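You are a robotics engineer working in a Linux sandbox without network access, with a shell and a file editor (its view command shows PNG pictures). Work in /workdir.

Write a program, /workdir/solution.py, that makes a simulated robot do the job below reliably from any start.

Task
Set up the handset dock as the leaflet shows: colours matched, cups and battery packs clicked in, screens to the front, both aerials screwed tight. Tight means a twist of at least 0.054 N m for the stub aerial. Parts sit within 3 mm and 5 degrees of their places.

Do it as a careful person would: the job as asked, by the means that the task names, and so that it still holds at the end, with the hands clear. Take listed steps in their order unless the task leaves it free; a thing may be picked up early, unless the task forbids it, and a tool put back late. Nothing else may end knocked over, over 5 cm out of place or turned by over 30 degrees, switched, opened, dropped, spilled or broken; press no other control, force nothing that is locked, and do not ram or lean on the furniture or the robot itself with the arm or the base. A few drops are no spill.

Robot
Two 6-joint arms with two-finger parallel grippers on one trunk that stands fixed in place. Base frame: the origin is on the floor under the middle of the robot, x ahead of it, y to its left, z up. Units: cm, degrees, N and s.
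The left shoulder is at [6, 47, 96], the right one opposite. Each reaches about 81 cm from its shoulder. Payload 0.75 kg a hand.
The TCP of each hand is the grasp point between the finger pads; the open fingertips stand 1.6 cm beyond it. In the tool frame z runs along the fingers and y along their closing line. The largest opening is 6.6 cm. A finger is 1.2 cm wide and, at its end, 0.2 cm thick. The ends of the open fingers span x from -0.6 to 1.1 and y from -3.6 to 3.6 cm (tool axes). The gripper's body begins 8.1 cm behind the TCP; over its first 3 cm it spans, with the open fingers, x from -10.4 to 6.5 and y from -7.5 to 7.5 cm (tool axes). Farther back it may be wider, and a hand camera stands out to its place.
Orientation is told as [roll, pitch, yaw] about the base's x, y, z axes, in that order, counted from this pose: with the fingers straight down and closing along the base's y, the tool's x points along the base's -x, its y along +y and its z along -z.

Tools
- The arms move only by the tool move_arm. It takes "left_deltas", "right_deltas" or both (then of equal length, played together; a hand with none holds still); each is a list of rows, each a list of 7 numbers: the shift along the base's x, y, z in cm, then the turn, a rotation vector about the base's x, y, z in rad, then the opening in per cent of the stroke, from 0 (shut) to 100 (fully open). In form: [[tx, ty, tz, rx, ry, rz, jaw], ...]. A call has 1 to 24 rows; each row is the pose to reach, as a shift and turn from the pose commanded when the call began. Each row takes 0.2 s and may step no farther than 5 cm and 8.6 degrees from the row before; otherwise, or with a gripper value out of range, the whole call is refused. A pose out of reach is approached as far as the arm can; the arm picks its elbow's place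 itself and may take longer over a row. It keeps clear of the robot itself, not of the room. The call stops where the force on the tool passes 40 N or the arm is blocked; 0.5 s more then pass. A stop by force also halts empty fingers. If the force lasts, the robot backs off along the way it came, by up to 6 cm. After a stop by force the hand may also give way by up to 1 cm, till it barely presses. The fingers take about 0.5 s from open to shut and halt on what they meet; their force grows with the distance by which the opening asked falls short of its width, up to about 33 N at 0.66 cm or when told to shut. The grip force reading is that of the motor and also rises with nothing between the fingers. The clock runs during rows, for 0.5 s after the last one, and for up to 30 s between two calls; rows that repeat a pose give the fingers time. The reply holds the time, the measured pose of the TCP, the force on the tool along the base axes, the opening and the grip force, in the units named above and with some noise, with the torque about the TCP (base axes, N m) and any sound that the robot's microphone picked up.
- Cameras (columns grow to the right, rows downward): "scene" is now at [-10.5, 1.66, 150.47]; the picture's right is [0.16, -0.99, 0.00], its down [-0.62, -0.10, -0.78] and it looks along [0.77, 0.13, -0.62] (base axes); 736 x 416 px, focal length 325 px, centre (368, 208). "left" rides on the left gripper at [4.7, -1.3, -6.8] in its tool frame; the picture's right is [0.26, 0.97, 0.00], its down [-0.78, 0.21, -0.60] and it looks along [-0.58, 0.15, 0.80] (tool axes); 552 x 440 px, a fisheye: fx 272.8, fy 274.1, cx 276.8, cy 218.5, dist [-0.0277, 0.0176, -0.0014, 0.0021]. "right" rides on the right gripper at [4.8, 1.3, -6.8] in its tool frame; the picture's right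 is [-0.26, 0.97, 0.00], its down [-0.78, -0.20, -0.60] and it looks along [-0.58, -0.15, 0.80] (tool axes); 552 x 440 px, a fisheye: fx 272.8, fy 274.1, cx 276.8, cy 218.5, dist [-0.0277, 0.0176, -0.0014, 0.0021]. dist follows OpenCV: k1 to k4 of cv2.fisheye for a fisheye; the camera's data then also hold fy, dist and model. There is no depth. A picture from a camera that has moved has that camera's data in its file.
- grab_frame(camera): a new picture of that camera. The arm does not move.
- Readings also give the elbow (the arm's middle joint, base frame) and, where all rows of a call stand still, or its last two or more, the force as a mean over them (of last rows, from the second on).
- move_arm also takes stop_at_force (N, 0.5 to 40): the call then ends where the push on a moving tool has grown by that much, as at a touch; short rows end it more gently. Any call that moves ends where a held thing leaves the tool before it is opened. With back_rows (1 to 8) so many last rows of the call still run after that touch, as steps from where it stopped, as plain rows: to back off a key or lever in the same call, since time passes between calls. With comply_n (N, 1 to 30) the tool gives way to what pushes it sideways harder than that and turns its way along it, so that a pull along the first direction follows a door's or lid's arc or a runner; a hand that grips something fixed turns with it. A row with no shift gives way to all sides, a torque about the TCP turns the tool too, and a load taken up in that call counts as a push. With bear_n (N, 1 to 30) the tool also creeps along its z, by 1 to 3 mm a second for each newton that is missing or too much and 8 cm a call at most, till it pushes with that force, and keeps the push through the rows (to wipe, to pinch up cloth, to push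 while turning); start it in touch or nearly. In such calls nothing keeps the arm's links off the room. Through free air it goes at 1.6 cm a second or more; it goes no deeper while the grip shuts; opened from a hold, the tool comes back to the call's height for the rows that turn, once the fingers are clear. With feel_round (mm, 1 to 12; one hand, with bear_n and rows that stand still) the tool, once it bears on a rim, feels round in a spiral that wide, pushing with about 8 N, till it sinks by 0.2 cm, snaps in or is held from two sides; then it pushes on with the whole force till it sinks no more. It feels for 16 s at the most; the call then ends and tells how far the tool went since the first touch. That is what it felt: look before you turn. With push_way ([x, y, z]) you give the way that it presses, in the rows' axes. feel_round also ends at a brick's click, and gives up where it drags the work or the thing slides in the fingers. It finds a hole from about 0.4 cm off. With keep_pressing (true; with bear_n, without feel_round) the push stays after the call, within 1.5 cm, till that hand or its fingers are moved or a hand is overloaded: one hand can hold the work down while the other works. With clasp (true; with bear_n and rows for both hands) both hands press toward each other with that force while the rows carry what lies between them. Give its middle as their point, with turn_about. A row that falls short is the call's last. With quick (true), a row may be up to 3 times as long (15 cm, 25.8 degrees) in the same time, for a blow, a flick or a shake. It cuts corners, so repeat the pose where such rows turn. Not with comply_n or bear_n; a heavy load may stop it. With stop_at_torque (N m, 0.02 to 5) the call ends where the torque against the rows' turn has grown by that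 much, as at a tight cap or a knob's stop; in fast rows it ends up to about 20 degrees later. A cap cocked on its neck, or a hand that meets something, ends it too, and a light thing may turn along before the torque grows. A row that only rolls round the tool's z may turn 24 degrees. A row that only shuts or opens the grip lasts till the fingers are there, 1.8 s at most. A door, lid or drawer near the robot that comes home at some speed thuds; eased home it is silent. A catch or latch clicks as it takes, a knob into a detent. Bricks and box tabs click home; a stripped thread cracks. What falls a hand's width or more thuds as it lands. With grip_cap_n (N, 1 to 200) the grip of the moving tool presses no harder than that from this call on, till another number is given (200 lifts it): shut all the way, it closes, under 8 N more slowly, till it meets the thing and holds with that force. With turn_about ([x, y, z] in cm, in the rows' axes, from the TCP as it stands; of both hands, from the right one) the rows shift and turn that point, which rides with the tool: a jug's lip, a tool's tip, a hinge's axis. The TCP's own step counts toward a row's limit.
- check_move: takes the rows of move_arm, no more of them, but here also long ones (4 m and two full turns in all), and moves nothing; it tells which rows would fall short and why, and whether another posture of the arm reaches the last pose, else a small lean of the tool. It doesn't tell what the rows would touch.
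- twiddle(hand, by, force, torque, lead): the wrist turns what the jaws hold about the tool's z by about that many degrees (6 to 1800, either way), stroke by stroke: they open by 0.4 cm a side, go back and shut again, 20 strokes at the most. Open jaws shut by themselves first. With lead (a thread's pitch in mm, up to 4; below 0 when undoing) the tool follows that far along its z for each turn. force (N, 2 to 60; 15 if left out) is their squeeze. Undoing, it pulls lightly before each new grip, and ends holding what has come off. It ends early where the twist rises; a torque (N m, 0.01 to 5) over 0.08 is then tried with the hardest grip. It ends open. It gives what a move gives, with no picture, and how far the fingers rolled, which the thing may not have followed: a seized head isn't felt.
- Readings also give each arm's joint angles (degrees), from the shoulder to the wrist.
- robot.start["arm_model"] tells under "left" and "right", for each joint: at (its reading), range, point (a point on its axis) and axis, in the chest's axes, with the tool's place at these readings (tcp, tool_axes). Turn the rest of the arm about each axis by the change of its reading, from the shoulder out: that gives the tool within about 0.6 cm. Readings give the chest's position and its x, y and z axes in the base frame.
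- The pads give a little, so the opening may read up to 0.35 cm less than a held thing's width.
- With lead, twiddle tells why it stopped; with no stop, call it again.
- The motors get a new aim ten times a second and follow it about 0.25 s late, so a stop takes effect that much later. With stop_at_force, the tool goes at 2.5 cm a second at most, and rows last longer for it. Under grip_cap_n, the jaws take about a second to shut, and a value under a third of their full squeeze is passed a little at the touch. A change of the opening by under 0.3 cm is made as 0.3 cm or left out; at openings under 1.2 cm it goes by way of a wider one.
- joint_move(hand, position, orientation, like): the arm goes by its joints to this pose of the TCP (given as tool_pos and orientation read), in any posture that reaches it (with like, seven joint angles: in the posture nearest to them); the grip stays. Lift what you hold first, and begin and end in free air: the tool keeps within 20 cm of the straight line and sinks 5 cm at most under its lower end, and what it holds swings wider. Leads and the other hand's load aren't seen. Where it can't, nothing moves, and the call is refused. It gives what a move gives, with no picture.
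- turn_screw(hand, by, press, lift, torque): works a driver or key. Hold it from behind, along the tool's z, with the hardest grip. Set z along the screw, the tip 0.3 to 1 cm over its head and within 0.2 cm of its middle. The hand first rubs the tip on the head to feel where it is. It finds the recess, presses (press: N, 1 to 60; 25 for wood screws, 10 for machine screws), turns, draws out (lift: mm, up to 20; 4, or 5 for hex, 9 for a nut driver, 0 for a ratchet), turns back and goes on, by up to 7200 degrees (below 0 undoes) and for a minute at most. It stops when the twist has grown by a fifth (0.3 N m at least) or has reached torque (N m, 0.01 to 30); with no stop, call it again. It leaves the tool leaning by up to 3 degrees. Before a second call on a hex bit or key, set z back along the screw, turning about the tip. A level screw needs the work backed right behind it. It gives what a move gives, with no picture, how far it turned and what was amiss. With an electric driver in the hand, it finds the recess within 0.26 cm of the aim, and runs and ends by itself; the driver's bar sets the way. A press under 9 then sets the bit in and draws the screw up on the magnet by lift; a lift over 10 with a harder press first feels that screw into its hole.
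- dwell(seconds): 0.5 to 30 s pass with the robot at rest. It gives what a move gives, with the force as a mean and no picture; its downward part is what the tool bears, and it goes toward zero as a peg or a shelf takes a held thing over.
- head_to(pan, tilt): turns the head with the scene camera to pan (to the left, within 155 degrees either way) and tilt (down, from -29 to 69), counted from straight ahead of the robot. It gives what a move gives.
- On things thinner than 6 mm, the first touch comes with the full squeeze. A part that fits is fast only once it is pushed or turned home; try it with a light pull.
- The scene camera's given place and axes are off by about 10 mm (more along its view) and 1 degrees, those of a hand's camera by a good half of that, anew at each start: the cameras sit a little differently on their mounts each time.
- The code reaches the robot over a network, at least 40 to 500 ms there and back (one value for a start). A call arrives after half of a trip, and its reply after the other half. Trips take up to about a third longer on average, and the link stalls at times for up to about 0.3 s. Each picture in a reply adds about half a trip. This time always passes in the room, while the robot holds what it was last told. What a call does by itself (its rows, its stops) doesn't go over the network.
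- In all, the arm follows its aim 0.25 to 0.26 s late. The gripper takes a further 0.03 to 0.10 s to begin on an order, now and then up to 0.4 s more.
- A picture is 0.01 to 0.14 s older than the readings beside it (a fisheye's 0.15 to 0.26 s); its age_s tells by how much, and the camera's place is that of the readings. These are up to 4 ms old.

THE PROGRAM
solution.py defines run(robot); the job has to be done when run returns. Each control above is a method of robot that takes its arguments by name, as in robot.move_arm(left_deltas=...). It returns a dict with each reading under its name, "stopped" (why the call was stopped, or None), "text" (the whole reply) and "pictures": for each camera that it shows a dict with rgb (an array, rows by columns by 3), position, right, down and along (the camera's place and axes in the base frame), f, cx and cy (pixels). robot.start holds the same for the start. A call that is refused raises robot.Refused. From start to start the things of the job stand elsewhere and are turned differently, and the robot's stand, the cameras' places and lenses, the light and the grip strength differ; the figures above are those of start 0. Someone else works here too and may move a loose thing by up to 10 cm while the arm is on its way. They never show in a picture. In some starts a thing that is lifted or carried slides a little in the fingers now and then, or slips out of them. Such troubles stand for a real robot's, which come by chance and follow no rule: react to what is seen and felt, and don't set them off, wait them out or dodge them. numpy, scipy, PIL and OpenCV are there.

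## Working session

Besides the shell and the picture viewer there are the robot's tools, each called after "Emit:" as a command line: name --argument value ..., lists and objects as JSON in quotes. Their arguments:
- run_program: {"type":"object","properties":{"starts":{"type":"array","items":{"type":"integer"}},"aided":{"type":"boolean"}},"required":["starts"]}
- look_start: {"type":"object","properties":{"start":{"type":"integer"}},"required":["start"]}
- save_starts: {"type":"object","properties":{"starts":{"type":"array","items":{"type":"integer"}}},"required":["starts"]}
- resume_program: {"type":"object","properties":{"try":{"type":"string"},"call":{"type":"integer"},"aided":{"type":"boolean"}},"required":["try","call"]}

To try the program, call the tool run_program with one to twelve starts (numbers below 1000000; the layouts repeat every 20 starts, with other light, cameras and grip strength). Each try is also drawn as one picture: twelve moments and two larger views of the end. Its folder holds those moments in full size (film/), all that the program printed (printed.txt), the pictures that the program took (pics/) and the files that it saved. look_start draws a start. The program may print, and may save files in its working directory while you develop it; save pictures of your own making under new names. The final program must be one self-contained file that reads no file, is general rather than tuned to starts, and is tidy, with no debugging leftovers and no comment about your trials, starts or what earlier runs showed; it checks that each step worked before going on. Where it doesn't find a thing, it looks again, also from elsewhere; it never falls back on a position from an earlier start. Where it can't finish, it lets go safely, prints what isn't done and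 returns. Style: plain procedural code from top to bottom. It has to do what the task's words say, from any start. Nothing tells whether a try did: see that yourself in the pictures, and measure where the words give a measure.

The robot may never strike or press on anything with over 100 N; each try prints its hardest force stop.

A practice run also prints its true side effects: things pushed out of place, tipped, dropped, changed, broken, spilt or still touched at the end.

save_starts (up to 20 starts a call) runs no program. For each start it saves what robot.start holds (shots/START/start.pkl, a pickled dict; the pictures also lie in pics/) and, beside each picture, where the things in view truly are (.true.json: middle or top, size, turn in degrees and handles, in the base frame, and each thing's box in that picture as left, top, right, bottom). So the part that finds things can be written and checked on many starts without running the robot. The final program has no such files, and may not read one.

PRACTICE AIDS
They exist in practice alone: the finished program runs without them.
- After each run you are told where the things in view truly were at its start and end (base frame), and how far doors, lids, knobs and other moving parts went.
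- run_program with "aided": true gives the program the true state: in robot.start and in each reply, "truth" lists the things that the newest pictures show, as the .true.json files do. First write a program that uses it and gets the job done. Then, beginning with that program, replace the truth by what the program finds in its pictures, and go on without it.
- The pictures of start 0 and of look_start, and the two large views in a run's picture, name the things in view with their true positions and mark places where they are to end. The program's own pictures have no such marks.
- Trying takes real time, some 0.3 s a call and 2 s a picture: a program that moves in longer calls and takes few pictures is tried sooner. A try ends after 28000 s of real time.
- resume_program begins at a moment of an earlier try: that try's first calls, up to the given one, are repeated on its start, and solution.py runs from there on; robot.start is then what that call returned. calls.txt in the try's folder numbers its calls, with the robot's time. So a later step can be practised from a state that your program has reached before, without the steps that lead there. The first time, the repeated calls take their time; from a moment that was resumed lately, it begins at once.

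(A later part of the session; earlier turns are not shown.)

```bash
cd /workdir; cat dev/arm0.py dev/vis0.py dev/vis1.py dev/shapes0.py
```

```text
SH={'left':np.array([6.,47,96]),'right':np.array([6.,-47,96])}
SGN={'left':np.array([-1,1,1,-1,1,-1.]),'right':np.ones(6)}
LO=np.radians([-175,-104,2,-175,-105,-175]);HI=np.radians([175,70,178,175,126,175])
def T_of(R,p):
    T=np.eye(4);T[:3,:3]=R;T[:3,3]=p;return T
def rz(a): return np.array([[np.cos(a),-np.sin(a),0],[np.sin(a),np.cos(a),0],[0,0,1]])
def ry(a): return np.array([[np.cos(a),0,np.sin(a)],[0,1,0],[-np.sin(a),0,np.cos(a)]])
def fk(h,q):
    R=rz(q[0])@ry(q[1]);p=SH[h]+R@[5.955,0,30];R=R@ry(q[2]);p=p+R@[0,0,30]
    R=R@rz(q[3])@ry(q[4])@rz(q[5]);return T_of(R,p+R@[0,0,19.98])
def ik(h,T):
    w=T[:3,3]-19.98*T[:3,2]-SH[h];a=np.hypot(5.955,30);d=np.linalg.norm(w);c=(d*d-a*a-900)/(60*a)
    if abs(c)>1: return None
    b=np.arccos(c);k=np.arctan2(5.955,30);q1=np.arctan2(w[1],w[0])
    q2=np.arctan2(np.hypot(w[0],w[1]),w[2])-np.arctan2(30*np.sin(b),a+30*c)-k;q3=b+k
    R=(rz(q1)@ry(q2+q3)).T@T[:3,:3]
    return np.array([q1,q2,q3,np.arctan2(R[1,2],R[0,2]),np.arccos(np.clip(R[2,2],-1,1)),np.arctan2(R[2,1],-R[2,0])])
def qread(r,h): return np.radians(np.array(r[h+'_joint angles'])[[0,1,3,4,5,6]])*SGN[h]
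import numpy as np, cv2, pickle
from scipy.spatial.transform import Rotation as Rot
def T_of(R,p):
    T=np.eye(4);T[:3,:3]=R;T[:3,3]=p;return T
def inv(T):
    return T_of(T[:3,:3].T,-T[:3,:3].T@T[:3,3])
def app(T,P): return np.asarray(P)@T[:3,:3].T+T[:3,3]
def expT(x): return T_of(Rot.from_rotvec(x[3:6]).as_matrix(),x[:3])
def logT(T): return np.r_[T[:3,3],Rot.from_matrix(T[:3,:3]).as_rotvec()]
def camT(pic):
    R=np.stack([pic['right'],pic['down'],pic['along']],1);u,_,v=np.linalg.svd(R)
    return T_of(u@v,pic['position'])
def proj(pic,P):
    x,y,z=P[...,0],P[...,1],P[...,2]
    if 'dist' in pic:
        r=np.hypot(x,y)+1e-9;t=np.arctan2(r,z);k=pic['dist'];t2=t*t
        s=t*(1+t2*(k[0]+t2*(k[1]+t2*(k[2]+t2*k[3]))))/r
        return np.stack([pic['f']*s*x+pic['cx'],pic['fy']*s*y+pic['cy']],-1)
    return np.stack([pic['f']*x/z+pic['cx'],pic['f']*y/z+pic['cy']],-1)
def rays(pic,uv):
    uv=np.asarray(uv,float)
    a=(uv[...,0]-pic['cx'])/pic['f'];b=(uv[...,1]-pic['cy'])/pic.get('fy',pic['f'])
    if 'dist' in pic:
        d=np.hypot(a,b)+1e-9;t=d.copy();k=pic['dist']
        for _ in range(8):
            t2=t*t;t=d/(1+t2*(k[0]+t2*(k[1]+t2*(k[2]+t2*k[3]))))
        return np.stack([np.sin(t)*a/d,np.sin(t)*b/d,np.cos(t)],-1)
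    v=np.stack([a,b,np.ones_like(a)],-1);return v/np.linalg.norm(v,axis=-1,keepdims=True)
def load(run,n): return pickle.load(open(f'/workdir/runs/{run}/snap{n:03d}.pkl','rb'))
def ortho(pic,C,x0,x1,y0,y1,z,res=0.025):
    xs=np.arange(x1,x0,-res);ys=np.arange(y1,y0,-res)
    X,Y=np.meshgrid(xs,ys,indexing='ij');P=np.stack([X,Y,np.full_like(X,z)],-1)
    uv=proj(pic,app(inv(C),P)).astype(np.float32)
    return cv2.remap(pic['rgb'],uv[...,0],uv[...,1],cv2.INTER_CUBIC)
from vis0 import *
PAINT=dict(blue=(35,72,135),green=(32,105,55),yellow=(160,128,22),dock=(62,62,68),black=(30,29,30),orange=(190,90,30),
 brass=(130,95,25),wood=(150,120,84),table=(122,106,66),white=(185,180,175),hole=(14,14,15),finger=(30,28,27),bay=(44,42,42),red=(90,25,20),screen=(70,80,70))
def box(x0,x1,y0,y1,z0,z1,paint): return ('box',np.array([min(x0,x1),min(y0,y1),min(z0,z1)]),np.array([max(x0,x1),max(y0,y1),max(z0,z1)]),paint)
def rod(x,y,r,z0,z1,paint): return ('rod',np.array([x-r,y-r,z0]),np.array([x+r,y+r,z1]),paint)
def model(solids,step=0.2,like=None):
    P,D,Rr=[],[],[]
    for (kind,lo,hi,_),ref in zip(solids,like or solids):
        size=hi-lo;sz=ref[2]-ref[1]
        if kind=='box':
            for a in range(3):
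                if sz[a]<0.15: continue
                n=int(sz[a]/step+0.63)+0;b,c=(a+1)%3,(a+2)%3
                for u in ((lo[b],hi[b]) if sz[b]>0.03 else ((lo[b]+hi[b])/2,)):
                    for v in ((lo[c],hi[c]) if sz[c]>0.03 else ((lo[c]+hi[c])/2,)):
                        p=np.zeros((n,3));p[:,a]=lo[a]+size[a]*(np.arange(n)+.5)/n;p[:,b]=u;p[:,c]=v
                        P.append(p);D.append(np.tile(np.eye(3)[a],(n,1)));Rr.append(np.zeros(n))
        else:
            r=size[0]/2;m=(lo+hi)/2;a=np.arange(20)*np.pi/10
            for z in ((lo[2],hi[2]) if sz[2]>0.03 else (hi[2],)):
                P.append(np.c_[m[0]+r*np.cos(a),m[1]+r*np.sin(a),np.full(20,z)]);D.append(np.c_[-np.sin(a),np.cos(a),0*a]);Rr.append(0*a)
            if sz[2]>0.15:
                n=int(sz[2]/step+0.63)
                for s in (-1,1):
                    P.append(np.c_[np.full(n,m[0]),np.full(n,m[1]),lo[2]+size[2]*(np.arange(n)+.5)/n]);D.append(np.tile([0,0,1.],(n,1)));Rr.append(np.full(n,s*r))
    lo=np.array([s[1] for s in solids]);hi=np.array([s[2] for s in solids])
    return dict(lo=lo,hi=hi,rod=np.array([s[0]=='rod' for s in solids]),col=np.log(np.array([PAINT[s[3]] for s in solids])+10.),
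        P=np.vstack(P),D=np.vstack(D),r=np.concatenate(Rr),min=lo.min(0),max=hi.max(0))
def cast_one(m,o,d):
    "o (3,), d (n,3) in the model's frame -> depth, solid index, normal"
    n=len(d);T=np.full(n,np.inf);K=np.zeros(n,int);N=np.zeros((n,3))
    iv=1/np.where(np.abs(d)<1e-9,1e-9,d)
    a=(m['min']-o)*iv;b=(m['max']-o)*iv
    sel=np.flatnonzero((np.minimum(a,b).max(1)<=np.maximum(a,b).min(1))&(np.maximum(a,b).min(1)>0))
    if not len(sel): return T,K,N
    d=d[sel];iv=iv[sel]
    a=(m['lo']-o)[None]*iv[:,None];b=(m['hi']-o)[None]*iv[:,None]
    near=np.minimum(a,b);far=np.maximum(a,b)
    if m['rod'].any():
        k=m['rod'];c=o[:2]-(m['lo'][k,:2]+m['hi'][k,:2])/2;r=(m['hi'][k,0]-m['lo'][k,0])/2
        A=(d[:,:2]**2).sum(1)[:,None]+1e-12;B=d[:,:2]@c.T;q=B*B-A*((c*c).sum(1)-r*r);s=np.sqrt(np.maximum(q,0))
        t0=np.where(q>0,(-B-s)/A,np.inf);t1=(-B+s)/A
        near[:,k,0]=near[:,k,1]=t0;far[:,k,0]=far[:,k,1]=t1
    t=near.max(2);t=np.where((t<=far.min(2))&(t>0),t,np.inf)
    k=t.argmin(1);i=np.arange(len(sel));tt=t[i,k];ax=near[i,k].argmax(1)
    nn=np.zeros((len(sel),3));nn[i,ax]=-np.sign(d[i,ax])
    side=m['rod'][k]&(ax<2)&np.isfinite(tt)
    if side.any():
        v=(o+d[side]*tt[side,None]-(m['lo'][k[side]]+m['hi'][k[side]])/2)*[1,1,0];nn[side]=v/np.linalg.norm(v,axis=1,keepdims=True)
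    T[sel]=tt;K[sel]=k;N[sel]=nn
    return T,K,N
def cast(scene,o,d):
    n=len(d);T=np.full(n,np.inf);col=np.tile(np.log([130.,130,130]),(n,1));N=np.zeros((n,3));who=np.full(n,-1)
    for j,(m,W) in enumerate(scene):
        t,k,nn=cast_one(m,(o-W[:3,3])@W[:3,:3],d@W[:3,:3]);b=t<T
        T[b]=t[b];col[b]=m['col'][k[b]];N[b]=nn[b]@W[:3,:3].T;who[b]=j
    return T,col,N,who
def shade(N): return np.log(0.62+0.38*np.maximum(N[:,2],-0.4))[:,None]
def render(pic,C,scene,sc=1):
    h,w=pic['rgb'].shape[:2];u,v=np.meshgrid((np.arange(w*sc)+.5)/sc-.5,(np.arange(h*sc)+.5)/sc-.5)
    d=rays(pic,np.stack([u,v],-1)).reshape(-1,3)@C[:3,:3].T;out=[]
    for i in range(0,len(d),20000):
        t,col,N,who=cast(scene,C[:3,3],d[i:i+20000]);out.append(np.exp(col+shade(N)+0.1*N[:,:1])-10)
    return np.clip(np.vstack(out),0,255).reshape(h*sc,w*sc,3).astype(np.uint8)
def unit(v): return v/(np.linalg.norm(v,axis=-1,keepdims=True)+1e-12)
def points(m,W,eye,idx=slice(None)):
    P=app(W,m['P'][idx]);D=m['D'][idx]@W[:3,:3].T
    return P+m['r'][idx,None]*unit(np.cross(D,P-eye)),D
def prep(pic):
    if 'log' not in pic: pic['log']=cv2.GaussianBlur(np.log(pic['rgb'].astype(np.float32)+10),(0,0),0.6)
    return pic['log']
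def visible_edges(pic,C,scene,j,mask=None,eps=0.035):
    m,W=scene[j];eye=C[:3,3];Ci=inv(C)
    P,D=points(m,W,eye);Pc=app(Ci,P);uv=proj(pic,Pc);h,w=pic['rgb'].shape[:2]
    ok=(Pc[:,2]>0.3)&(uv[:,0]>4)&(uv[:,0]<w-5)&(uv[:,1]>4)&(uv[:,1]<h-5)
    if 'dist' in pic: ok&=np.hypot(uv[:,0]-pic['cx'],uv[:,1]-pic['cy'])<278
    idx=np.flatnonzero(ok)
    if mask is not None: idx=idx[~mask[uv[idx,1].round().astype(int),uv[idx,0].round().astype(int)]]
    P,D,uv=P[idx],D[idx],uv[idx];V=P-eye;dist=np.linalg.norm(V,axis=1);S=np.cross(D,unit(V));sn=np.linalg.norm(S,axis=1);S=unit(S)
    e=np.maximum(eps,dist*0.0025)[:,None]
    t,col,N,who=cast(scene,eye,unit(np.vstack([V+e*S,V-e*S])));n=len(idx)
    t1,t2=t[:n],t[n:]
    tol=0.12+5*e[:,0]
    near=np.minimum(t1,t2);seen=(near>dist-tol)&((near<dist+tol)|(m['r'][idx]!=0))&(sn>0.3)
    seen&=(who[:n]==j)|(who[n:]==j)
    dc=col[:n]-col[n:];ds=(shade(N[:n])-shade(N[n:]));dn=np.linalg.norm(N[:n]-N[n:],axis=1)
    with np.errstate(invalid='ignore'): jump=~(np.abs(t1-t2)<0.5)
    real=(np.abs(dc).max(1)>0.05)|(dn>0.7)|(jump&(np.abs(ds[:,0])>0.1))
    k=seen&real
    nrm=unit(proj(pic,app(Ci,P+0.01*S))-uv);tan=unit(proj(pic,app(Ci,P+0.01*D))-uv)
    perp=np.c_[-tan[:,1],tan[:,0]];perp*=np.sign((perp*nrm).sum(1))[:,None]
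    return dict(idx=idx[k],uv=uv[k],n=perp[k],dc=dc[k],ds=ds[k,0],dist=dist[k])
def profiles(pic,E,L,step=0.5):
    img=prep(pic);s=np.arange(-L-1,L+1.01,step);t=np.c_[-E['n'][:,1],E['n'][:,0]];acc=0
    for a in (-1.5,0,1.5):
        q=(E['uv'][:,None]+s[None,:,None]*E['n'][:,None]+a*t[:,None]).astype(np.float32)
        acc=acc+cv2.remap(img,q[...,0],q[...,1],cv2.INTER_LINEAR,borderMode=cv2.BORDER_REPLICATE)/3
    k=int(round(2/step));g=acc[:,k:]-acc[:,:-k];s=s[k//2:len(s)-k//2]
    lum=E['dc'].mean(1);ch=E['dc']-lum[:,None];lum=lum+E['ds'];cn=np.linalg.norm(ch,axis=1)
    gl=g.mean(2);gc=((g-gl[...,None])*ch[:,None]).sum(2)
    wl=np.where(np.abs(lum)>0.25,lum,0)*np.where(cn>0.3,0.3,1.0)
    den=0.7*(cn**2+wl*lum)
    r=(gc+wl[:,None]*gl)/np.maximum(den,1e-3)[:,None]
    plain=(cn<0.15)&(np.abs(lum)<=0.25)
    r[plain]=np.abs(gl[plain])/0.25
    w=np.where(plain,0.3,np.where(cn>0.3,1.0,np.clip(np.abs(lum),0.3,1)))
    return s,np.maximum(r,0),w
def pull(s,r,off,sig):
    "offset of the likeliest edge near the expected offset, and how much to trust it"
    pk=np.zeros_like(r,bool);pk[:,1:-1]=(r[:,1:-1]>=r[:,:-2])&(r[:,1:-1]>r[:,2:])
    sc=np.where(pk,np.minimum(r,1)**1.5*np.exp(-0.5*((s[None]-off[:,None])/sig)**2),0)
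    k=np.clip(sc.argmax(1),1,len(s)-2);i=np.arange(len(r));a,b,c=r[i,k-1],r[i,k],r[i,k+1]
    fine=np.clip(0.5*(a-c)/np.minimum(a-2*b+c,-1e-6),-1,1)
    best=sc[i,k]
    return s[k]+fine*(s[1]-s[0]),best*best/(sc.sum(1)+0.05)
def draw(pic,Es,sc=2,turn=True):
    im=cv2.resize((255*(pic['rgb']/255.)**0.7).astype(np.uint8),None,fx=sc,fy=sc,interpolation=cv2.INTER_CUBIC)
    for E in Es:
        for p in E['uv']:
            x,y=np.round((p+.5)*sc-.5).astype(int)
            if 0<=y<im.shape[0]-1 and 0<=x<im.shape[1]-1: im[y:y+(sc>2)+1,x:x+(sc>2)+1]=(255,0,255)
    return im[::-1,::-1].copy() if turn and 'dist' in pic else im
from vis1 import *
PAR=dict(dh=2.8,py=1.0,px=0.0,pw=3.16,pd=1.96,pz=0.8,pitch=10.,lx0=-5.05,lx1=-2.45,ly0=-4.0,ly1=3.2,hx=-3.6,hy=-5.0,hr=0.45,sx=4.5,sy=15.,sr=0.28,nr=0.62,nh=0.35,sh=1.2,cw=0.17,cl=0.3,cp=0.8,
 bz0=4.3,bz1=10.3,bw=1.85,bd=0.9,bs=0.15,bsd=0.35,oz0=10.7,oz1=11.3,ow=0.8,dm=0.1,
 kh=0.95,kw=1.75,kl=2.9,ko0=2.45,ko1=3.2,kow=0.8,
 cf=0.5,ct=0.4,cs=0.22,ch=3.7,cfh=3.0,cbh=4.2,
 ar=0.62,acr=0.78,ach=1.4,tr=0.35,thr=0.55,th0=7.9,rx=-10.3,rw=1.2,rl=7.5,rh=2.2,ry=-30.4)
def dock(p):
    h=p['dh'];S=[box(-6,p['px']-p['pd'],-16.5,16.5,0,h,'dock'),box(p['px']+p['pd'],6,-16.5,16.5,0,h,'dock')]
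    ys=[-16.5]+[p['py']+k*p['pitch']+s*p['pw'] for k in(-1,0,1) for s in(-1,1)]+[16.5]
    for i in range(7): S.append(box(p['px']-p['pd'],p['px']+p['pd'],ys[i],ys[i+1],0,h-p['pz']*(i%2),'dock'))
    for k,c in zip((1,0,-1),('blue','green','yellow')):
        y=p['py']+k*p['pitch']
        S+=[box(p['lx0'],p['lx1'],y+p['ly0'],y+p['ly1'],h,h+.01,c),rod(p['hx'],y+p['hy'],p['hr'],h,h+.01,'hole')]
        for q in(-1,0,1): S.append(box(p['px']-p['cl'],p['px']+p['cl'],y+q*p['cp']-p['cw'],y+q*p['cp']+p['cw'],h-p['pz'],h-p['pz']+.02,'brass'))
    for s in(-1,1): S+=[rod(p['sx'],s*p['sy'],p['nr'],h,h+p['nh'],'brass'),rod(p['sx'],s*p['sy'],p['sr'],h,h+p['sh'],'brass')]
    return S
def handset(p,c):
    f=1.3-p['bd'];S=[box(-1.3,f,-2.6,2.6,0,13,c)]
    for x0,x1,e in((f,1.3-p['bsd'],p['bs']),(1.3-p['bsd'],1.3,0)):
        S+=[box(x0,x1,-2.6,2.6,0,p['bz0']+e,c),box(x0,x1,-2.6,2.6,p['bz1']-e,13,c)]+[box(x0,x1,s*2.6,s*(p['bw']-e),p['bz0']+e,p['bz1']-e,c) for s in(-1,1)]
    e=p['bs']+p['dm']
    S+=[box(f,f+.02,-p['bw']+e,p['bw']-e,p['bz0']+e,p['bz1']-e,'bay'),box(1.3,1.31,-p['ow'],p['ow'],p['oz0'],p['oz1'],'orange')]
    return S
def pack(p):
    return [box(0,p['kh'],-p['kw'],p['kw'],-p['kl'],p['kl'],'black'),box(p['kh'],1.8,-2.1,2.1,-3.3,3.3,'black'),box(1.8,1.81,-p['kow'],p['kow'],p['ko0'],p['ko1'],'orange')]
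def cup(p,c):
    t=p['ct'];S=[box(-1.9,1.9,-3.1,3.1,0,p['cf'],c),box(-1.9,-1.9+t,-3.1+t,3.1-t,p['cf'],p['cfh'],c),box(1.9-t,1.9,-3.1+t,3.1-t,p['cf'],p['ch'],c),box(1.9-p['cs'],1.9,-3.1+t,3.1-t,p['ch'],p['cbh'],c)]
    for s in(-1,1): S+=[box(-1.9,1.9,s*3.1,s*(3.1-t),p['cf'],p['ch'],c),box(-1.9,1.9,s*3.1,s*(3.1-p['cs']),p['ch'],4.2,c)]
    return S
def aerial(p): return [rod(0,0,p['acr'],0,p['ach'],'black'),rod(0,0,p['ar'],p['ach'],9.1,'black')]
def stylus(p,c): return [rod(0,0,p['tr'],0,p['th0'],c),rod(0,0,p['thr'],p['th0'],9.9,c)]
def board(p): return [box(-18.5,11.5,-43,43,-.6,0,'wood'),box(p['rx']-p['rw'],p['rx']+p['rw'],p['ry']-p['rl'],p['ry']+p['rl'],0,p['rh'],'wood')]
def table(p): return [box(-22,50,-65,65,-3,-.6,'table')]
def Rz(d): return Rot.from_euler('z',d,degrees=True).as_matrix()
LIE=np.array([[0,0,1.],[0,-1,0],[1,0,0]])  # model x (back) up, model z along +x
def scene_of(p,truth):
    S=[]
    for t in truth:
        c=np.array(t['centre']);R=Rz(t['yaw']+90);nm=t['name'];k=nm.split()
        if nm=='charging dock':
            W=T_of(R,[c[0],c[1],75.6]);S+=[(nm,dock(p),W),('board',board(p),W),('table',table(p),W)]
        elif k[1]=='handset': S.append((nm,handset(p,k[0]),T_of(R@LIE,c-R@LIE@[0,0,6.5])))
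        elif k[1]=='pack': S.append((nm,pack(p),T_of(R@LIE,[c[0],c[1],75.6])))
        elif k[1]=='cup': S.append((nm,cup(p,k[0]),T_of(R,[c[0],c[1],75.6])))
        elif k[1]=='aerial': S.append((nm,aerial(p),T_of(R,[c[0],c[1],75.6])))
        elif k[1]=='stylus': S.append((nm,stylus(p,k[0]),T_of(R,c-[0,0,5])))
    return S
```

```bash
cd /workdir; cat dev/lib1.py dev/fit1.py; cat dev/mk.sh dev/lg.sh dev/mont.py
```

```text
import numpy as np, pickle, cv2, time
from scipy.spatial.transform import Rotation as Rot
np.set_printoptions(suppress=True,linewidth=200,precision=2)
R0=np.diag([-1.,1,-1])
def ori(rpy): return Rot.from_euler('xyz',rpy,degrees=True).as_matrix()@R0
def rpy_of(R): return Rot.from_matrix(R@R0).as_euler('xyz',degrees=True)
def inv(T): return T_of(T[:3,:3].T,-T[:3,:3].T@T[:3,3])
def expT(x): return T_of(Rot.from_rotvec(x[3:6]).as_matrix(),x[:3])
def logT(T): return np.r_[T[:3,3],Rot.from_matrix(T[:3,:3]).as_rotvec()]
def P(p,rpy=(0,0,0)): return T_of(ori(rpy),p)
def up(T,d): return T_of(T[:3,:3],T[:3,3]+d)
CAL={'left':np.array([0.8128, 0.3509, 0.0184, -0.006, 0.0, 0.0002, 0.0115, 0.0031, -0.0058, -0.0435, 0.0473, 0.0986]),'right':np.array([-0.3751, 0.3876, -0.0042, -0.0055, 0.0026, 0.0003, 0.0153, 0.0014, -0.0097, -0.0632, 0.0004, 0.0168])}
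class G: pass
g=G()
def init(robot):
    g.robot=robot;g.last=robot.start;g.jaw={h:(100 if robot.start[h+'_finger_force']<3 else 0) for h in SH};g.n=0;g.log=[];g.cmd={h:readT(h) for h in SH}
def readT(h): return T_of(ori(g.last[h+'_orientation']),g.last[h+'_tool_pos'])
def Bs(h): return T_of(np.eye(3),SH[h])@expT(CAL[h][:6])@T_of(np.eye(3),-SH[h])
def now(h): return Bs(h)@fk(h,ik(h,readT(h))+CAL[h][6:])
def qof(h,T): return ik(h,inv(Bs(h))@T)-CAL[h][6:]
STD=('tool_pos','orientation','contact_force','mean force','moment','finger_gap','finger_force','joint angles','elbow','joints allow')
def tell(h,r,tag):
    if h+'_tool_pos' in r: g.last=r
    T=now(h);g.log.append(dict(h=h,tag=tag,cmd=g.cmd[h],now=T,r={k:v for k,v in r.items() if k not in('pictures',)}))
    odd=[l for l in r['text'].split('\n') if not any(s in l for s in STD) and not l.startswith(('t:','chest','head pan','truth','stops so far'))]
    line=f"{tag} t{r['t']} {T[:3,3]} {rpy_of(T[:3,:3]).round(1)} F{r.get(h+'_mean force',r[h+'_contact_force'])} M{r[h+'_moment']} gap {r[h+'_finger_gap']} {r[h+'_finger_force']} {odd if odd else ''}"
    open('log.txt','a').write(line+'\n')
    return r
def say(*a): open('log.txt','a').write(' '.join(map(str,a))+'\n')
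def play(h,Ts,tag='',jaw=None,**kw):
    if jaw is not None: g.jaw[h]=jaw
    for i in range(0,len(Ts),24):
        T0=g.cmd[h];rows=[[*map(float,T[:3,3]-T0[:3,3]),*map(float,Rot.from_matrix(T[:3,:3]@T0[:3,:3].T).as_rotvec()),g.jaw[h]] for T in Ts[i:i+24]]
        r=g.robot.move_arm(**{h+'_deltas':rows},**kw);g.cmd[h]=Ts[i:i+24][-1];g.last=r
        if r['stopped'] or 'bear_n' in kw or 'comply_n' in kw: g.cmd[h]=readT(h);break
    return tell(h,r,tag)
def jpath(h,q,step=3):
    T0=g.cmd[h];q0=ik(h,T0)
    for n in range(1,200):
        Ts=[T0]+[fk(h,q0+(q-q0)*k/n) for k in range(1,n+1)]
        if all(np.linalg.norm(a[:3,3]-b[:3,3])<step and Rot.from_matrix(a[:3,:3]@b[:3,:3].T).magnitude()<.13 for a,b in zip(Ts,Ts[1:])):break
    return Ts[1:]
def jgo(h,T,tag='jgo',**kw):
    Ts=jpath(h,qof(h,T));return play(h,Ts+Ts[-1:],tag,**kw)
def line(h,T,tag='line',step=1.5,hold=1,**kw):
    A=now(h);off=ik(h,g.cmd[h])-ik(h,readT(h));d=T[:3,3]-A[:3,3];w=Rot.from_matrix(T[:3,:3]@A[:3,:3].T).as_rotvec()
    n=int(max(np.linalg.norm(d)/step,np.linalg.norm(w)/.1))+1
    Ts=[fk(h,qof(h,T_of(Rot.from_rotvec(w*k/n).as_matrix()@A[:3,:3],A[:3,3]+d*k/n))+off) for k in range(1,n+1)]
    return play(h,Ts+Ts[-1:]*hold,tag,**kw)
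def servo(h,T,tol=.08,n=8):
    for i in range(n):
        e=qof(h,T)-ik(h,readT(h))
        if np.linalg.norm(now(h)[:3,3]-T[:3,3])<tol and np.abs(e).max()<.015: break
        play(h,[fk(h,ik(h,g.cmd[h])+e*.9)],'  servo')
def still(h,n=3,tag='still',**kw): return play(h,[g.cmd[h]]*n,tag,**kw)
def snap(cam,tag=''):
    r=g.robot.grab_frame(camera=cam);pic=r['pictures'][cam]
    rec=dict(cam=cam,tag=tag,pic=pic,truth=r.get('truth'),read={k:v for k,v in g.last.items() if k not in('pictures','truth','text')})
    pickle.dump(rec,open(f'snap{g.n:03d}.pkl','wb'));say('snap',g.n,cam,tag);g.n+=1
    return rec
def truth(cam,name,near=None,tag=''):
    L=[t for t in snap(cam,tag)['truth'] if t['name']==name]
    if near is not None: L.sort(key=lambda t:np.linalg.norm(np.array(t['centre'])-near))
    say('   TRUTH',{k:v for k,v in L[0].items() if k not in('box','size')} if L else None);return L[0] if L else None
PLAY=np.radians([.28,.7,.3,.05,.03,.15]);DEAD=np.radians([.05,.08,.08,.15,.12,.2])
g.mid={h:np.radians([0,.2,-.7,0,0,0]) for h in SH}
def nudge(h,T,tag='  nudge',push=None,n=1,hold=0,gain=1):
    q0=ik(h,readT(h));c0=ik(h,g.cmd[h]);q=qof(h,T);e=q-q0;s=np.sign(e)*(np.abs(e)>DEAD)
    c=q0+e*gain*np.abs(s)+g.mid[h]+PLAY*s
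    if push is not None: c=c+jac(h,q0)[:3].T@push/KJ
    Ts=[fk(h,c0+(c-c0)*(k+1)/n) for k in range(n)]
    r=play(h,Ts+Ts[-1:]*hold,tag);g.log[-1]['T']=T
    q1=ik(h,readT(h));moved=np.abs(q1-q0)>np.radians([.06,.06,.08,.2,.2,.2])
    if push is None:
        lo=c-q1-PLAY;hi=c-q1+PLAY;m=np.clip(g.mid[h],lo,hi)
        g.mid[h]=np.where(moved,m*.6+.4*np.where(q1>q0,lo,hi),m)
        g.mid[h]+=np.where(~moved,s*np.minimum(np.abs(e),.002)*.3,0)
    return r
def servo(h,T,tol=.08,n=12):
    for i in range(n):
        if np.linalg.norm(now(h)[:3,3]-T[:3,3])<tol and np.abs(qof(h,T)-ik(h,readT(h))).max()<.015: break
        nudge(h,T,'  servo')

KJ=np.array([45,230,227,10.4,37,10.4])
def jac(h,q):
    T=fk(h,q);D=[fk(h,q+e*1e-5) for e in np.eye(6)]
    return np.array([np.r_[(d[:3,3]-T[:3,3])/100,Rot.from_matrix(d[:3,:3]@T[:3,:3].T).as_rotvec()] for d in D]).T/1e-5
def sync(h,p):
    g.cmd[h]=P(p);tell(h,g.robot.joint_move(hand=h,position=list(p),orientation=[0,0,0]),'sync');say(np.degrees(ik(h,g.cmd[h])-ik(h,readT(h))))
def aim(h,pos,tgt,roll=0):
    z=np.subtract(tgt,pos);z=z/np.linalg.norm(z);y=np.array([0,0,1.]);x=np.cross(-y,z);x/=np.linalg.norm(x);C=T_of(np.c_[x,np.cross(z,x),z]@rz(np.radians(roll)),pos)
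    M={'left':T_of(Rot.from_rotvec([-0.5441,-0.4184,1.2642]).as_matrix(),[4.664,-1.248,-6.832]),'right':T_of(Rot.from_rotvec([-0.4484,-0.5823,1.7593]).as_matrix(),[4.666,1.298,-6.798])}[h]
    return C@inv(M)
def part(h,hold,W,tag): 
    E=inv(W)@now(h)@hold;say('      ',tag,'part err',E[:3,3],np.degrees(logT(E)[3:]).round(1))
def reach(h,T,lift=6):
    jgo(h,up(T,[0,0,lift]));servo(h,up(T,[0,0,lift]),.2,3)
    for z in np.arange(lift-1.5,.5,-1.5): nudge(h,up(T,[0,0,z]),'  servo',n=2)
    nudge(h,up(T,[0,0,.4]),'  servo');servo(h,T,.1,6)
def take(h,T,jaw,name,W,lift=6,**kw):
    g.jaw[h]=jaw;reach(h,T);still(h,4,'shut',jaw=0,**kw);G=now(h);hold=inv(G)@W[0];line(h,up(G,[0,0,lift]));t=truth(h,name,now(h)[:3,3])
    y=hold[:3,:3].T@[0,1,0];k=np.abs(y).argmax();a=np.eye(3)[k]*np.sign(y[k]);hold[:3,:3]=hold[:3,:3]@Rot.from_rotvec(np.cross(a,y)).as_matrix()
    p=(inv(now(h))@[*t['centre'],1])[:3]-hold[:3,:3]@[0,0,W[1]]
    if np.linalg.norm(p-hold[:3,3])<3: hold[:3,3]=p
    say('hold',logT(hold));return hold
def corner(h,hold,W,half,depth,sg,tilt=(7,5),d=.3,push=4):
    c=np.array([sg[0]*half[0],sg[1]*half[1],0]);hi=inv(hold)
    def pose(k,off,z):
        R=Rot.from_rotvec(np.radians([-sg[1]*tilt[1]*k,sg[0]*tilt[0]*k,0])).as_matrix()
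        return W@T_of(R,c-R@c+[sg[0]*off,sg[1]*off,z])@hi
    A=pose(1,-d,depth+.4);jgo(h,up(A,[0,0,4]));servo(h,up(A,[0,0,3]),.2,3);nudge(h,up(A,[0,0,1.5]),'  servo',n=2);nudge(h,up(A,[0,0,.6]),'  servo');servo(h,A,.12,8)
    def rep(tag): 
        E=inv(W)@now(h)@hold;say('      ',tag,'corner',(E@[*c,1])[:3]-c,np.degrees(logT(E)[3:]).round(1),'F',g.last[h+'_contact_force'])
    rep('hover');Z=np.zeros(3);dn=W[:3,:3]@[0,0,-push];sd=W[:3,:3]@[sg[0]*push,sg[1]*push,0]*.5
    for z in (.1,-.2,-.45): nudge(h,pose(1,-d,depth+z),'  servo',push=Z);rep('down')
    nudge(h,pose(1,-d,depth-.5),'  servo',push=dn*.5);rep('touch')
    nudge(h,pose(1,.1,depth-.55),'  servo',push=dn*.5+sd*.5,n=2);rep('slide')
    nudge(h,pose(1,.1,depth-.6),'  servo',push=dn*.6+sd,n=2);rep('slide')
    for k in (.6,.3,0): nudge(h,pose(k,.1,0),'  servo',push=dn+sd,n=3);rep('untilt')
    nudge(h,pose(0,0,0),'  servo',push=dn,n=2);rep('relax')
def press(h,hold,W,steps):
    for p in steps:
        r=nudge(h,W@inv(hold),f'press{p}',push=W[:3,:3]@[0,0,-p],n=2,hold=3);part(h,hold,W,'press')
        if 'snap' in r['text']: break
def leave(h,jaw,lift=7):
    T=now(h);nudge(h,T,'unload',push=np.zeros(3),n=3);still(h,3,'open',jaw=jaw);line(h,up(T,[0,0,lift]))
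import sys;sys.path.insert(0,'/workdir/dev')
from vis0 import *
exec(open('/workdir/dev/arm0.py').read())
from scipy.optimize import least_squares
M0={'left':T_of(Rot.from_rotvec([-0.5441,-0.4184,1.2642]).as_matrix(),[4.664,-1.248,-6.832]),'right':T_of(Rot.from_rotvec([-0.4484,-0.5823,1.7593]).as_matrix(),[4.666,1.298,-6.798])}
res=pickle.load(open('/workdir/keep/cal.pkl','rb'))
def chain(h,q):
    R=rz(q[0]);ax=[np.array([0,0,1.]),R[:,1],R[:,1]];R=R@ry(q[1]);p1=SH[h];p2=p1+R@[5.955,0,30];R=R@ry(q[2]);p3=p2+R@[0,0,30]
    ax.append(R[:,2]);R=R@rz(q[3]);ax.append(R[:,1]);R=R@ry(q[4]);ax.append(R[:,2]);R=R@rz(q[5])
    return np.array(ax),np.array([p1,p1,p2,p3,p3,p3]),T_of(R,p3+R@[0,0,19.98])
def torque(h,q):
    ax,pt,T=chain(h,q);ms=[(1,0.8,pt[1]*.35+pt[2]*.65),(2,.75,pt[2]*.4+pt[3]*.6),(5,0.85,app(T,[-0.6,0,-11.5]))]
    return np.array([sum(np.dot(ax[j],np.cross(c-pt[j],[0,0,-9.81*m]))/100 for k,m,c in ms if k>=j) for j in range(6)])
def feats(mode,tau,q):
    F=[np.eye(6)*np.radians(2)]
    if 'c' in mode: F.append(np.diag(tau*np.radians([0,.3,.5,1,1,0])))
    if 'b' in mode: F.append(np.diag(np.tanh(tau/0.1)*np.radians(.5)))
    if 's' in mode: F.append(np.diag((q-[0,0,1.2,0,1,0])*.01))
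    if 'w' in mode: F+= [np.diag(np.sin(q)*.01),np.diag(np.cos(q)*.01)]
    return np.hstack(F)
if __name__=='__main__':
  for mode in sys.argv[1:]:
    print('MODE',mode)
    for run in('006_start10','006_start30'):
      for h in SH:
        D=[v for k,v in res.items() if k[0]==run and v['cam']==h and v['q']>.2]
        Q=[ik(h,v['C0']@np.eye(4)) for v in D]
        Q=[ik(h,T_of(Rot.from_euler('xyz',v['read'][h+'_orientation'],degrees=True).as_matrix()@np.diag([-1,1,-1]),v['read'][h+'_tool_pos'])) for v in D]
        Mn=inv(fk(h,Q[0]))@D[0]['C0']
        Q=[ik(h,v['C0']@inv(Mn)) for v in D]
        Fs=[feats(mode,torque(h,q),q) for q in Q];n=Fs[0].shape[1]
        def err(x):
            B=T_of(np.eye(3),SH[h])@expT(x[:6]*[.3,.3,.3,.005,.005,.005]*(1 if 'B' in mode else 1e-3))@T_of(np.eye(3),-SH[h])
            M=Mn@expT(x[6:12]*[.5,.5,.6,.01,.01,.01])
            return np.array([logT(inv(v['C']@T_of(np.eye(3),[0,0,18]))@B@fk(h,q+F@x[12:])@M@T_of(np.eye(3),[0,0,18])) for v,q,F in zip(D,Q,Fs)])
        s=least_squares(lambda x:np.r_[(err(x)/[.05,.05,.1,.004,.004,.004]).ravel(),x],np.zeros(12+n),loss='soft_l1')
        e=err(s.x);print(run,h,len(D),'rms cm',np.sqrt((e[:,:3]**2).mean(0)).round(3),'deg',np.degrees(np.sqrt((e[:,3:]**2).mean(0))).round(2));print('    ',s.x.round(2).tolist())
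cat /workdir/dev/arm0.py | (echo "import numpy as np"; cat) | cat - /workdir/dev/lib1.py /workdir/dev/$1.py > /workdir/solution.py
grep -v '^snap' /workdir/runs/$1/log.txt | sed -e "s/'name': //g; s/'foot_top_z'/ft/g" | awk '/servo/&&!/\[.[a-z]/{s=$0;n++;next}{if(n>1){print n"x" s};n=0;print}' | cut -c1-${2:-330}
import sys,pickle,numpy as np,cv2
def load(run,n): return pickle.load(open(f'/workdir/runs/{run}/snap{n:03d}.pkl','rb'))
def mont(ims,cols,out='/workdir/pics/m.png'):
    h=max(i.shape[0] for i in ims);w=max(i.shape[1] for i in ims)
    rows=(len(ims)+cols-1)//cols
    W=np.zeros((rows*h,cols*w,3),np.uint8)
    for k,i in enumerate(ims): W[k//cols*h:k//cols*h+i.shape[0],k%cols*w:k%cols*w+i.shape[1]]=i
    cv2.imwrite(out,W[...,::-1])
def bright(im,gam=0.7): return (255*(im/255.)**gam).astype(np.uint8)
if __name__=='__main__':
    run=sys.argv[1];sc=float(sys.argv[2]);cols=int(sys.argv[3]);ims=[]
    for n in sys.argv[4:]:
        r=load(run,int(n));im=r['pic']['rgb']
        if r['cam']!='scene': im=im[::-1,::-1]
        im=cv2.resize(bright(im),None,fx=sc,fy=sc,interpolation=cv2.INTER_CUBIC)
        cv2.putText(im,n+' '+r['tag'],(5,20),0,0.6,(255,255,0),2);ims.append(im)
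    mont(ims,cols)
```

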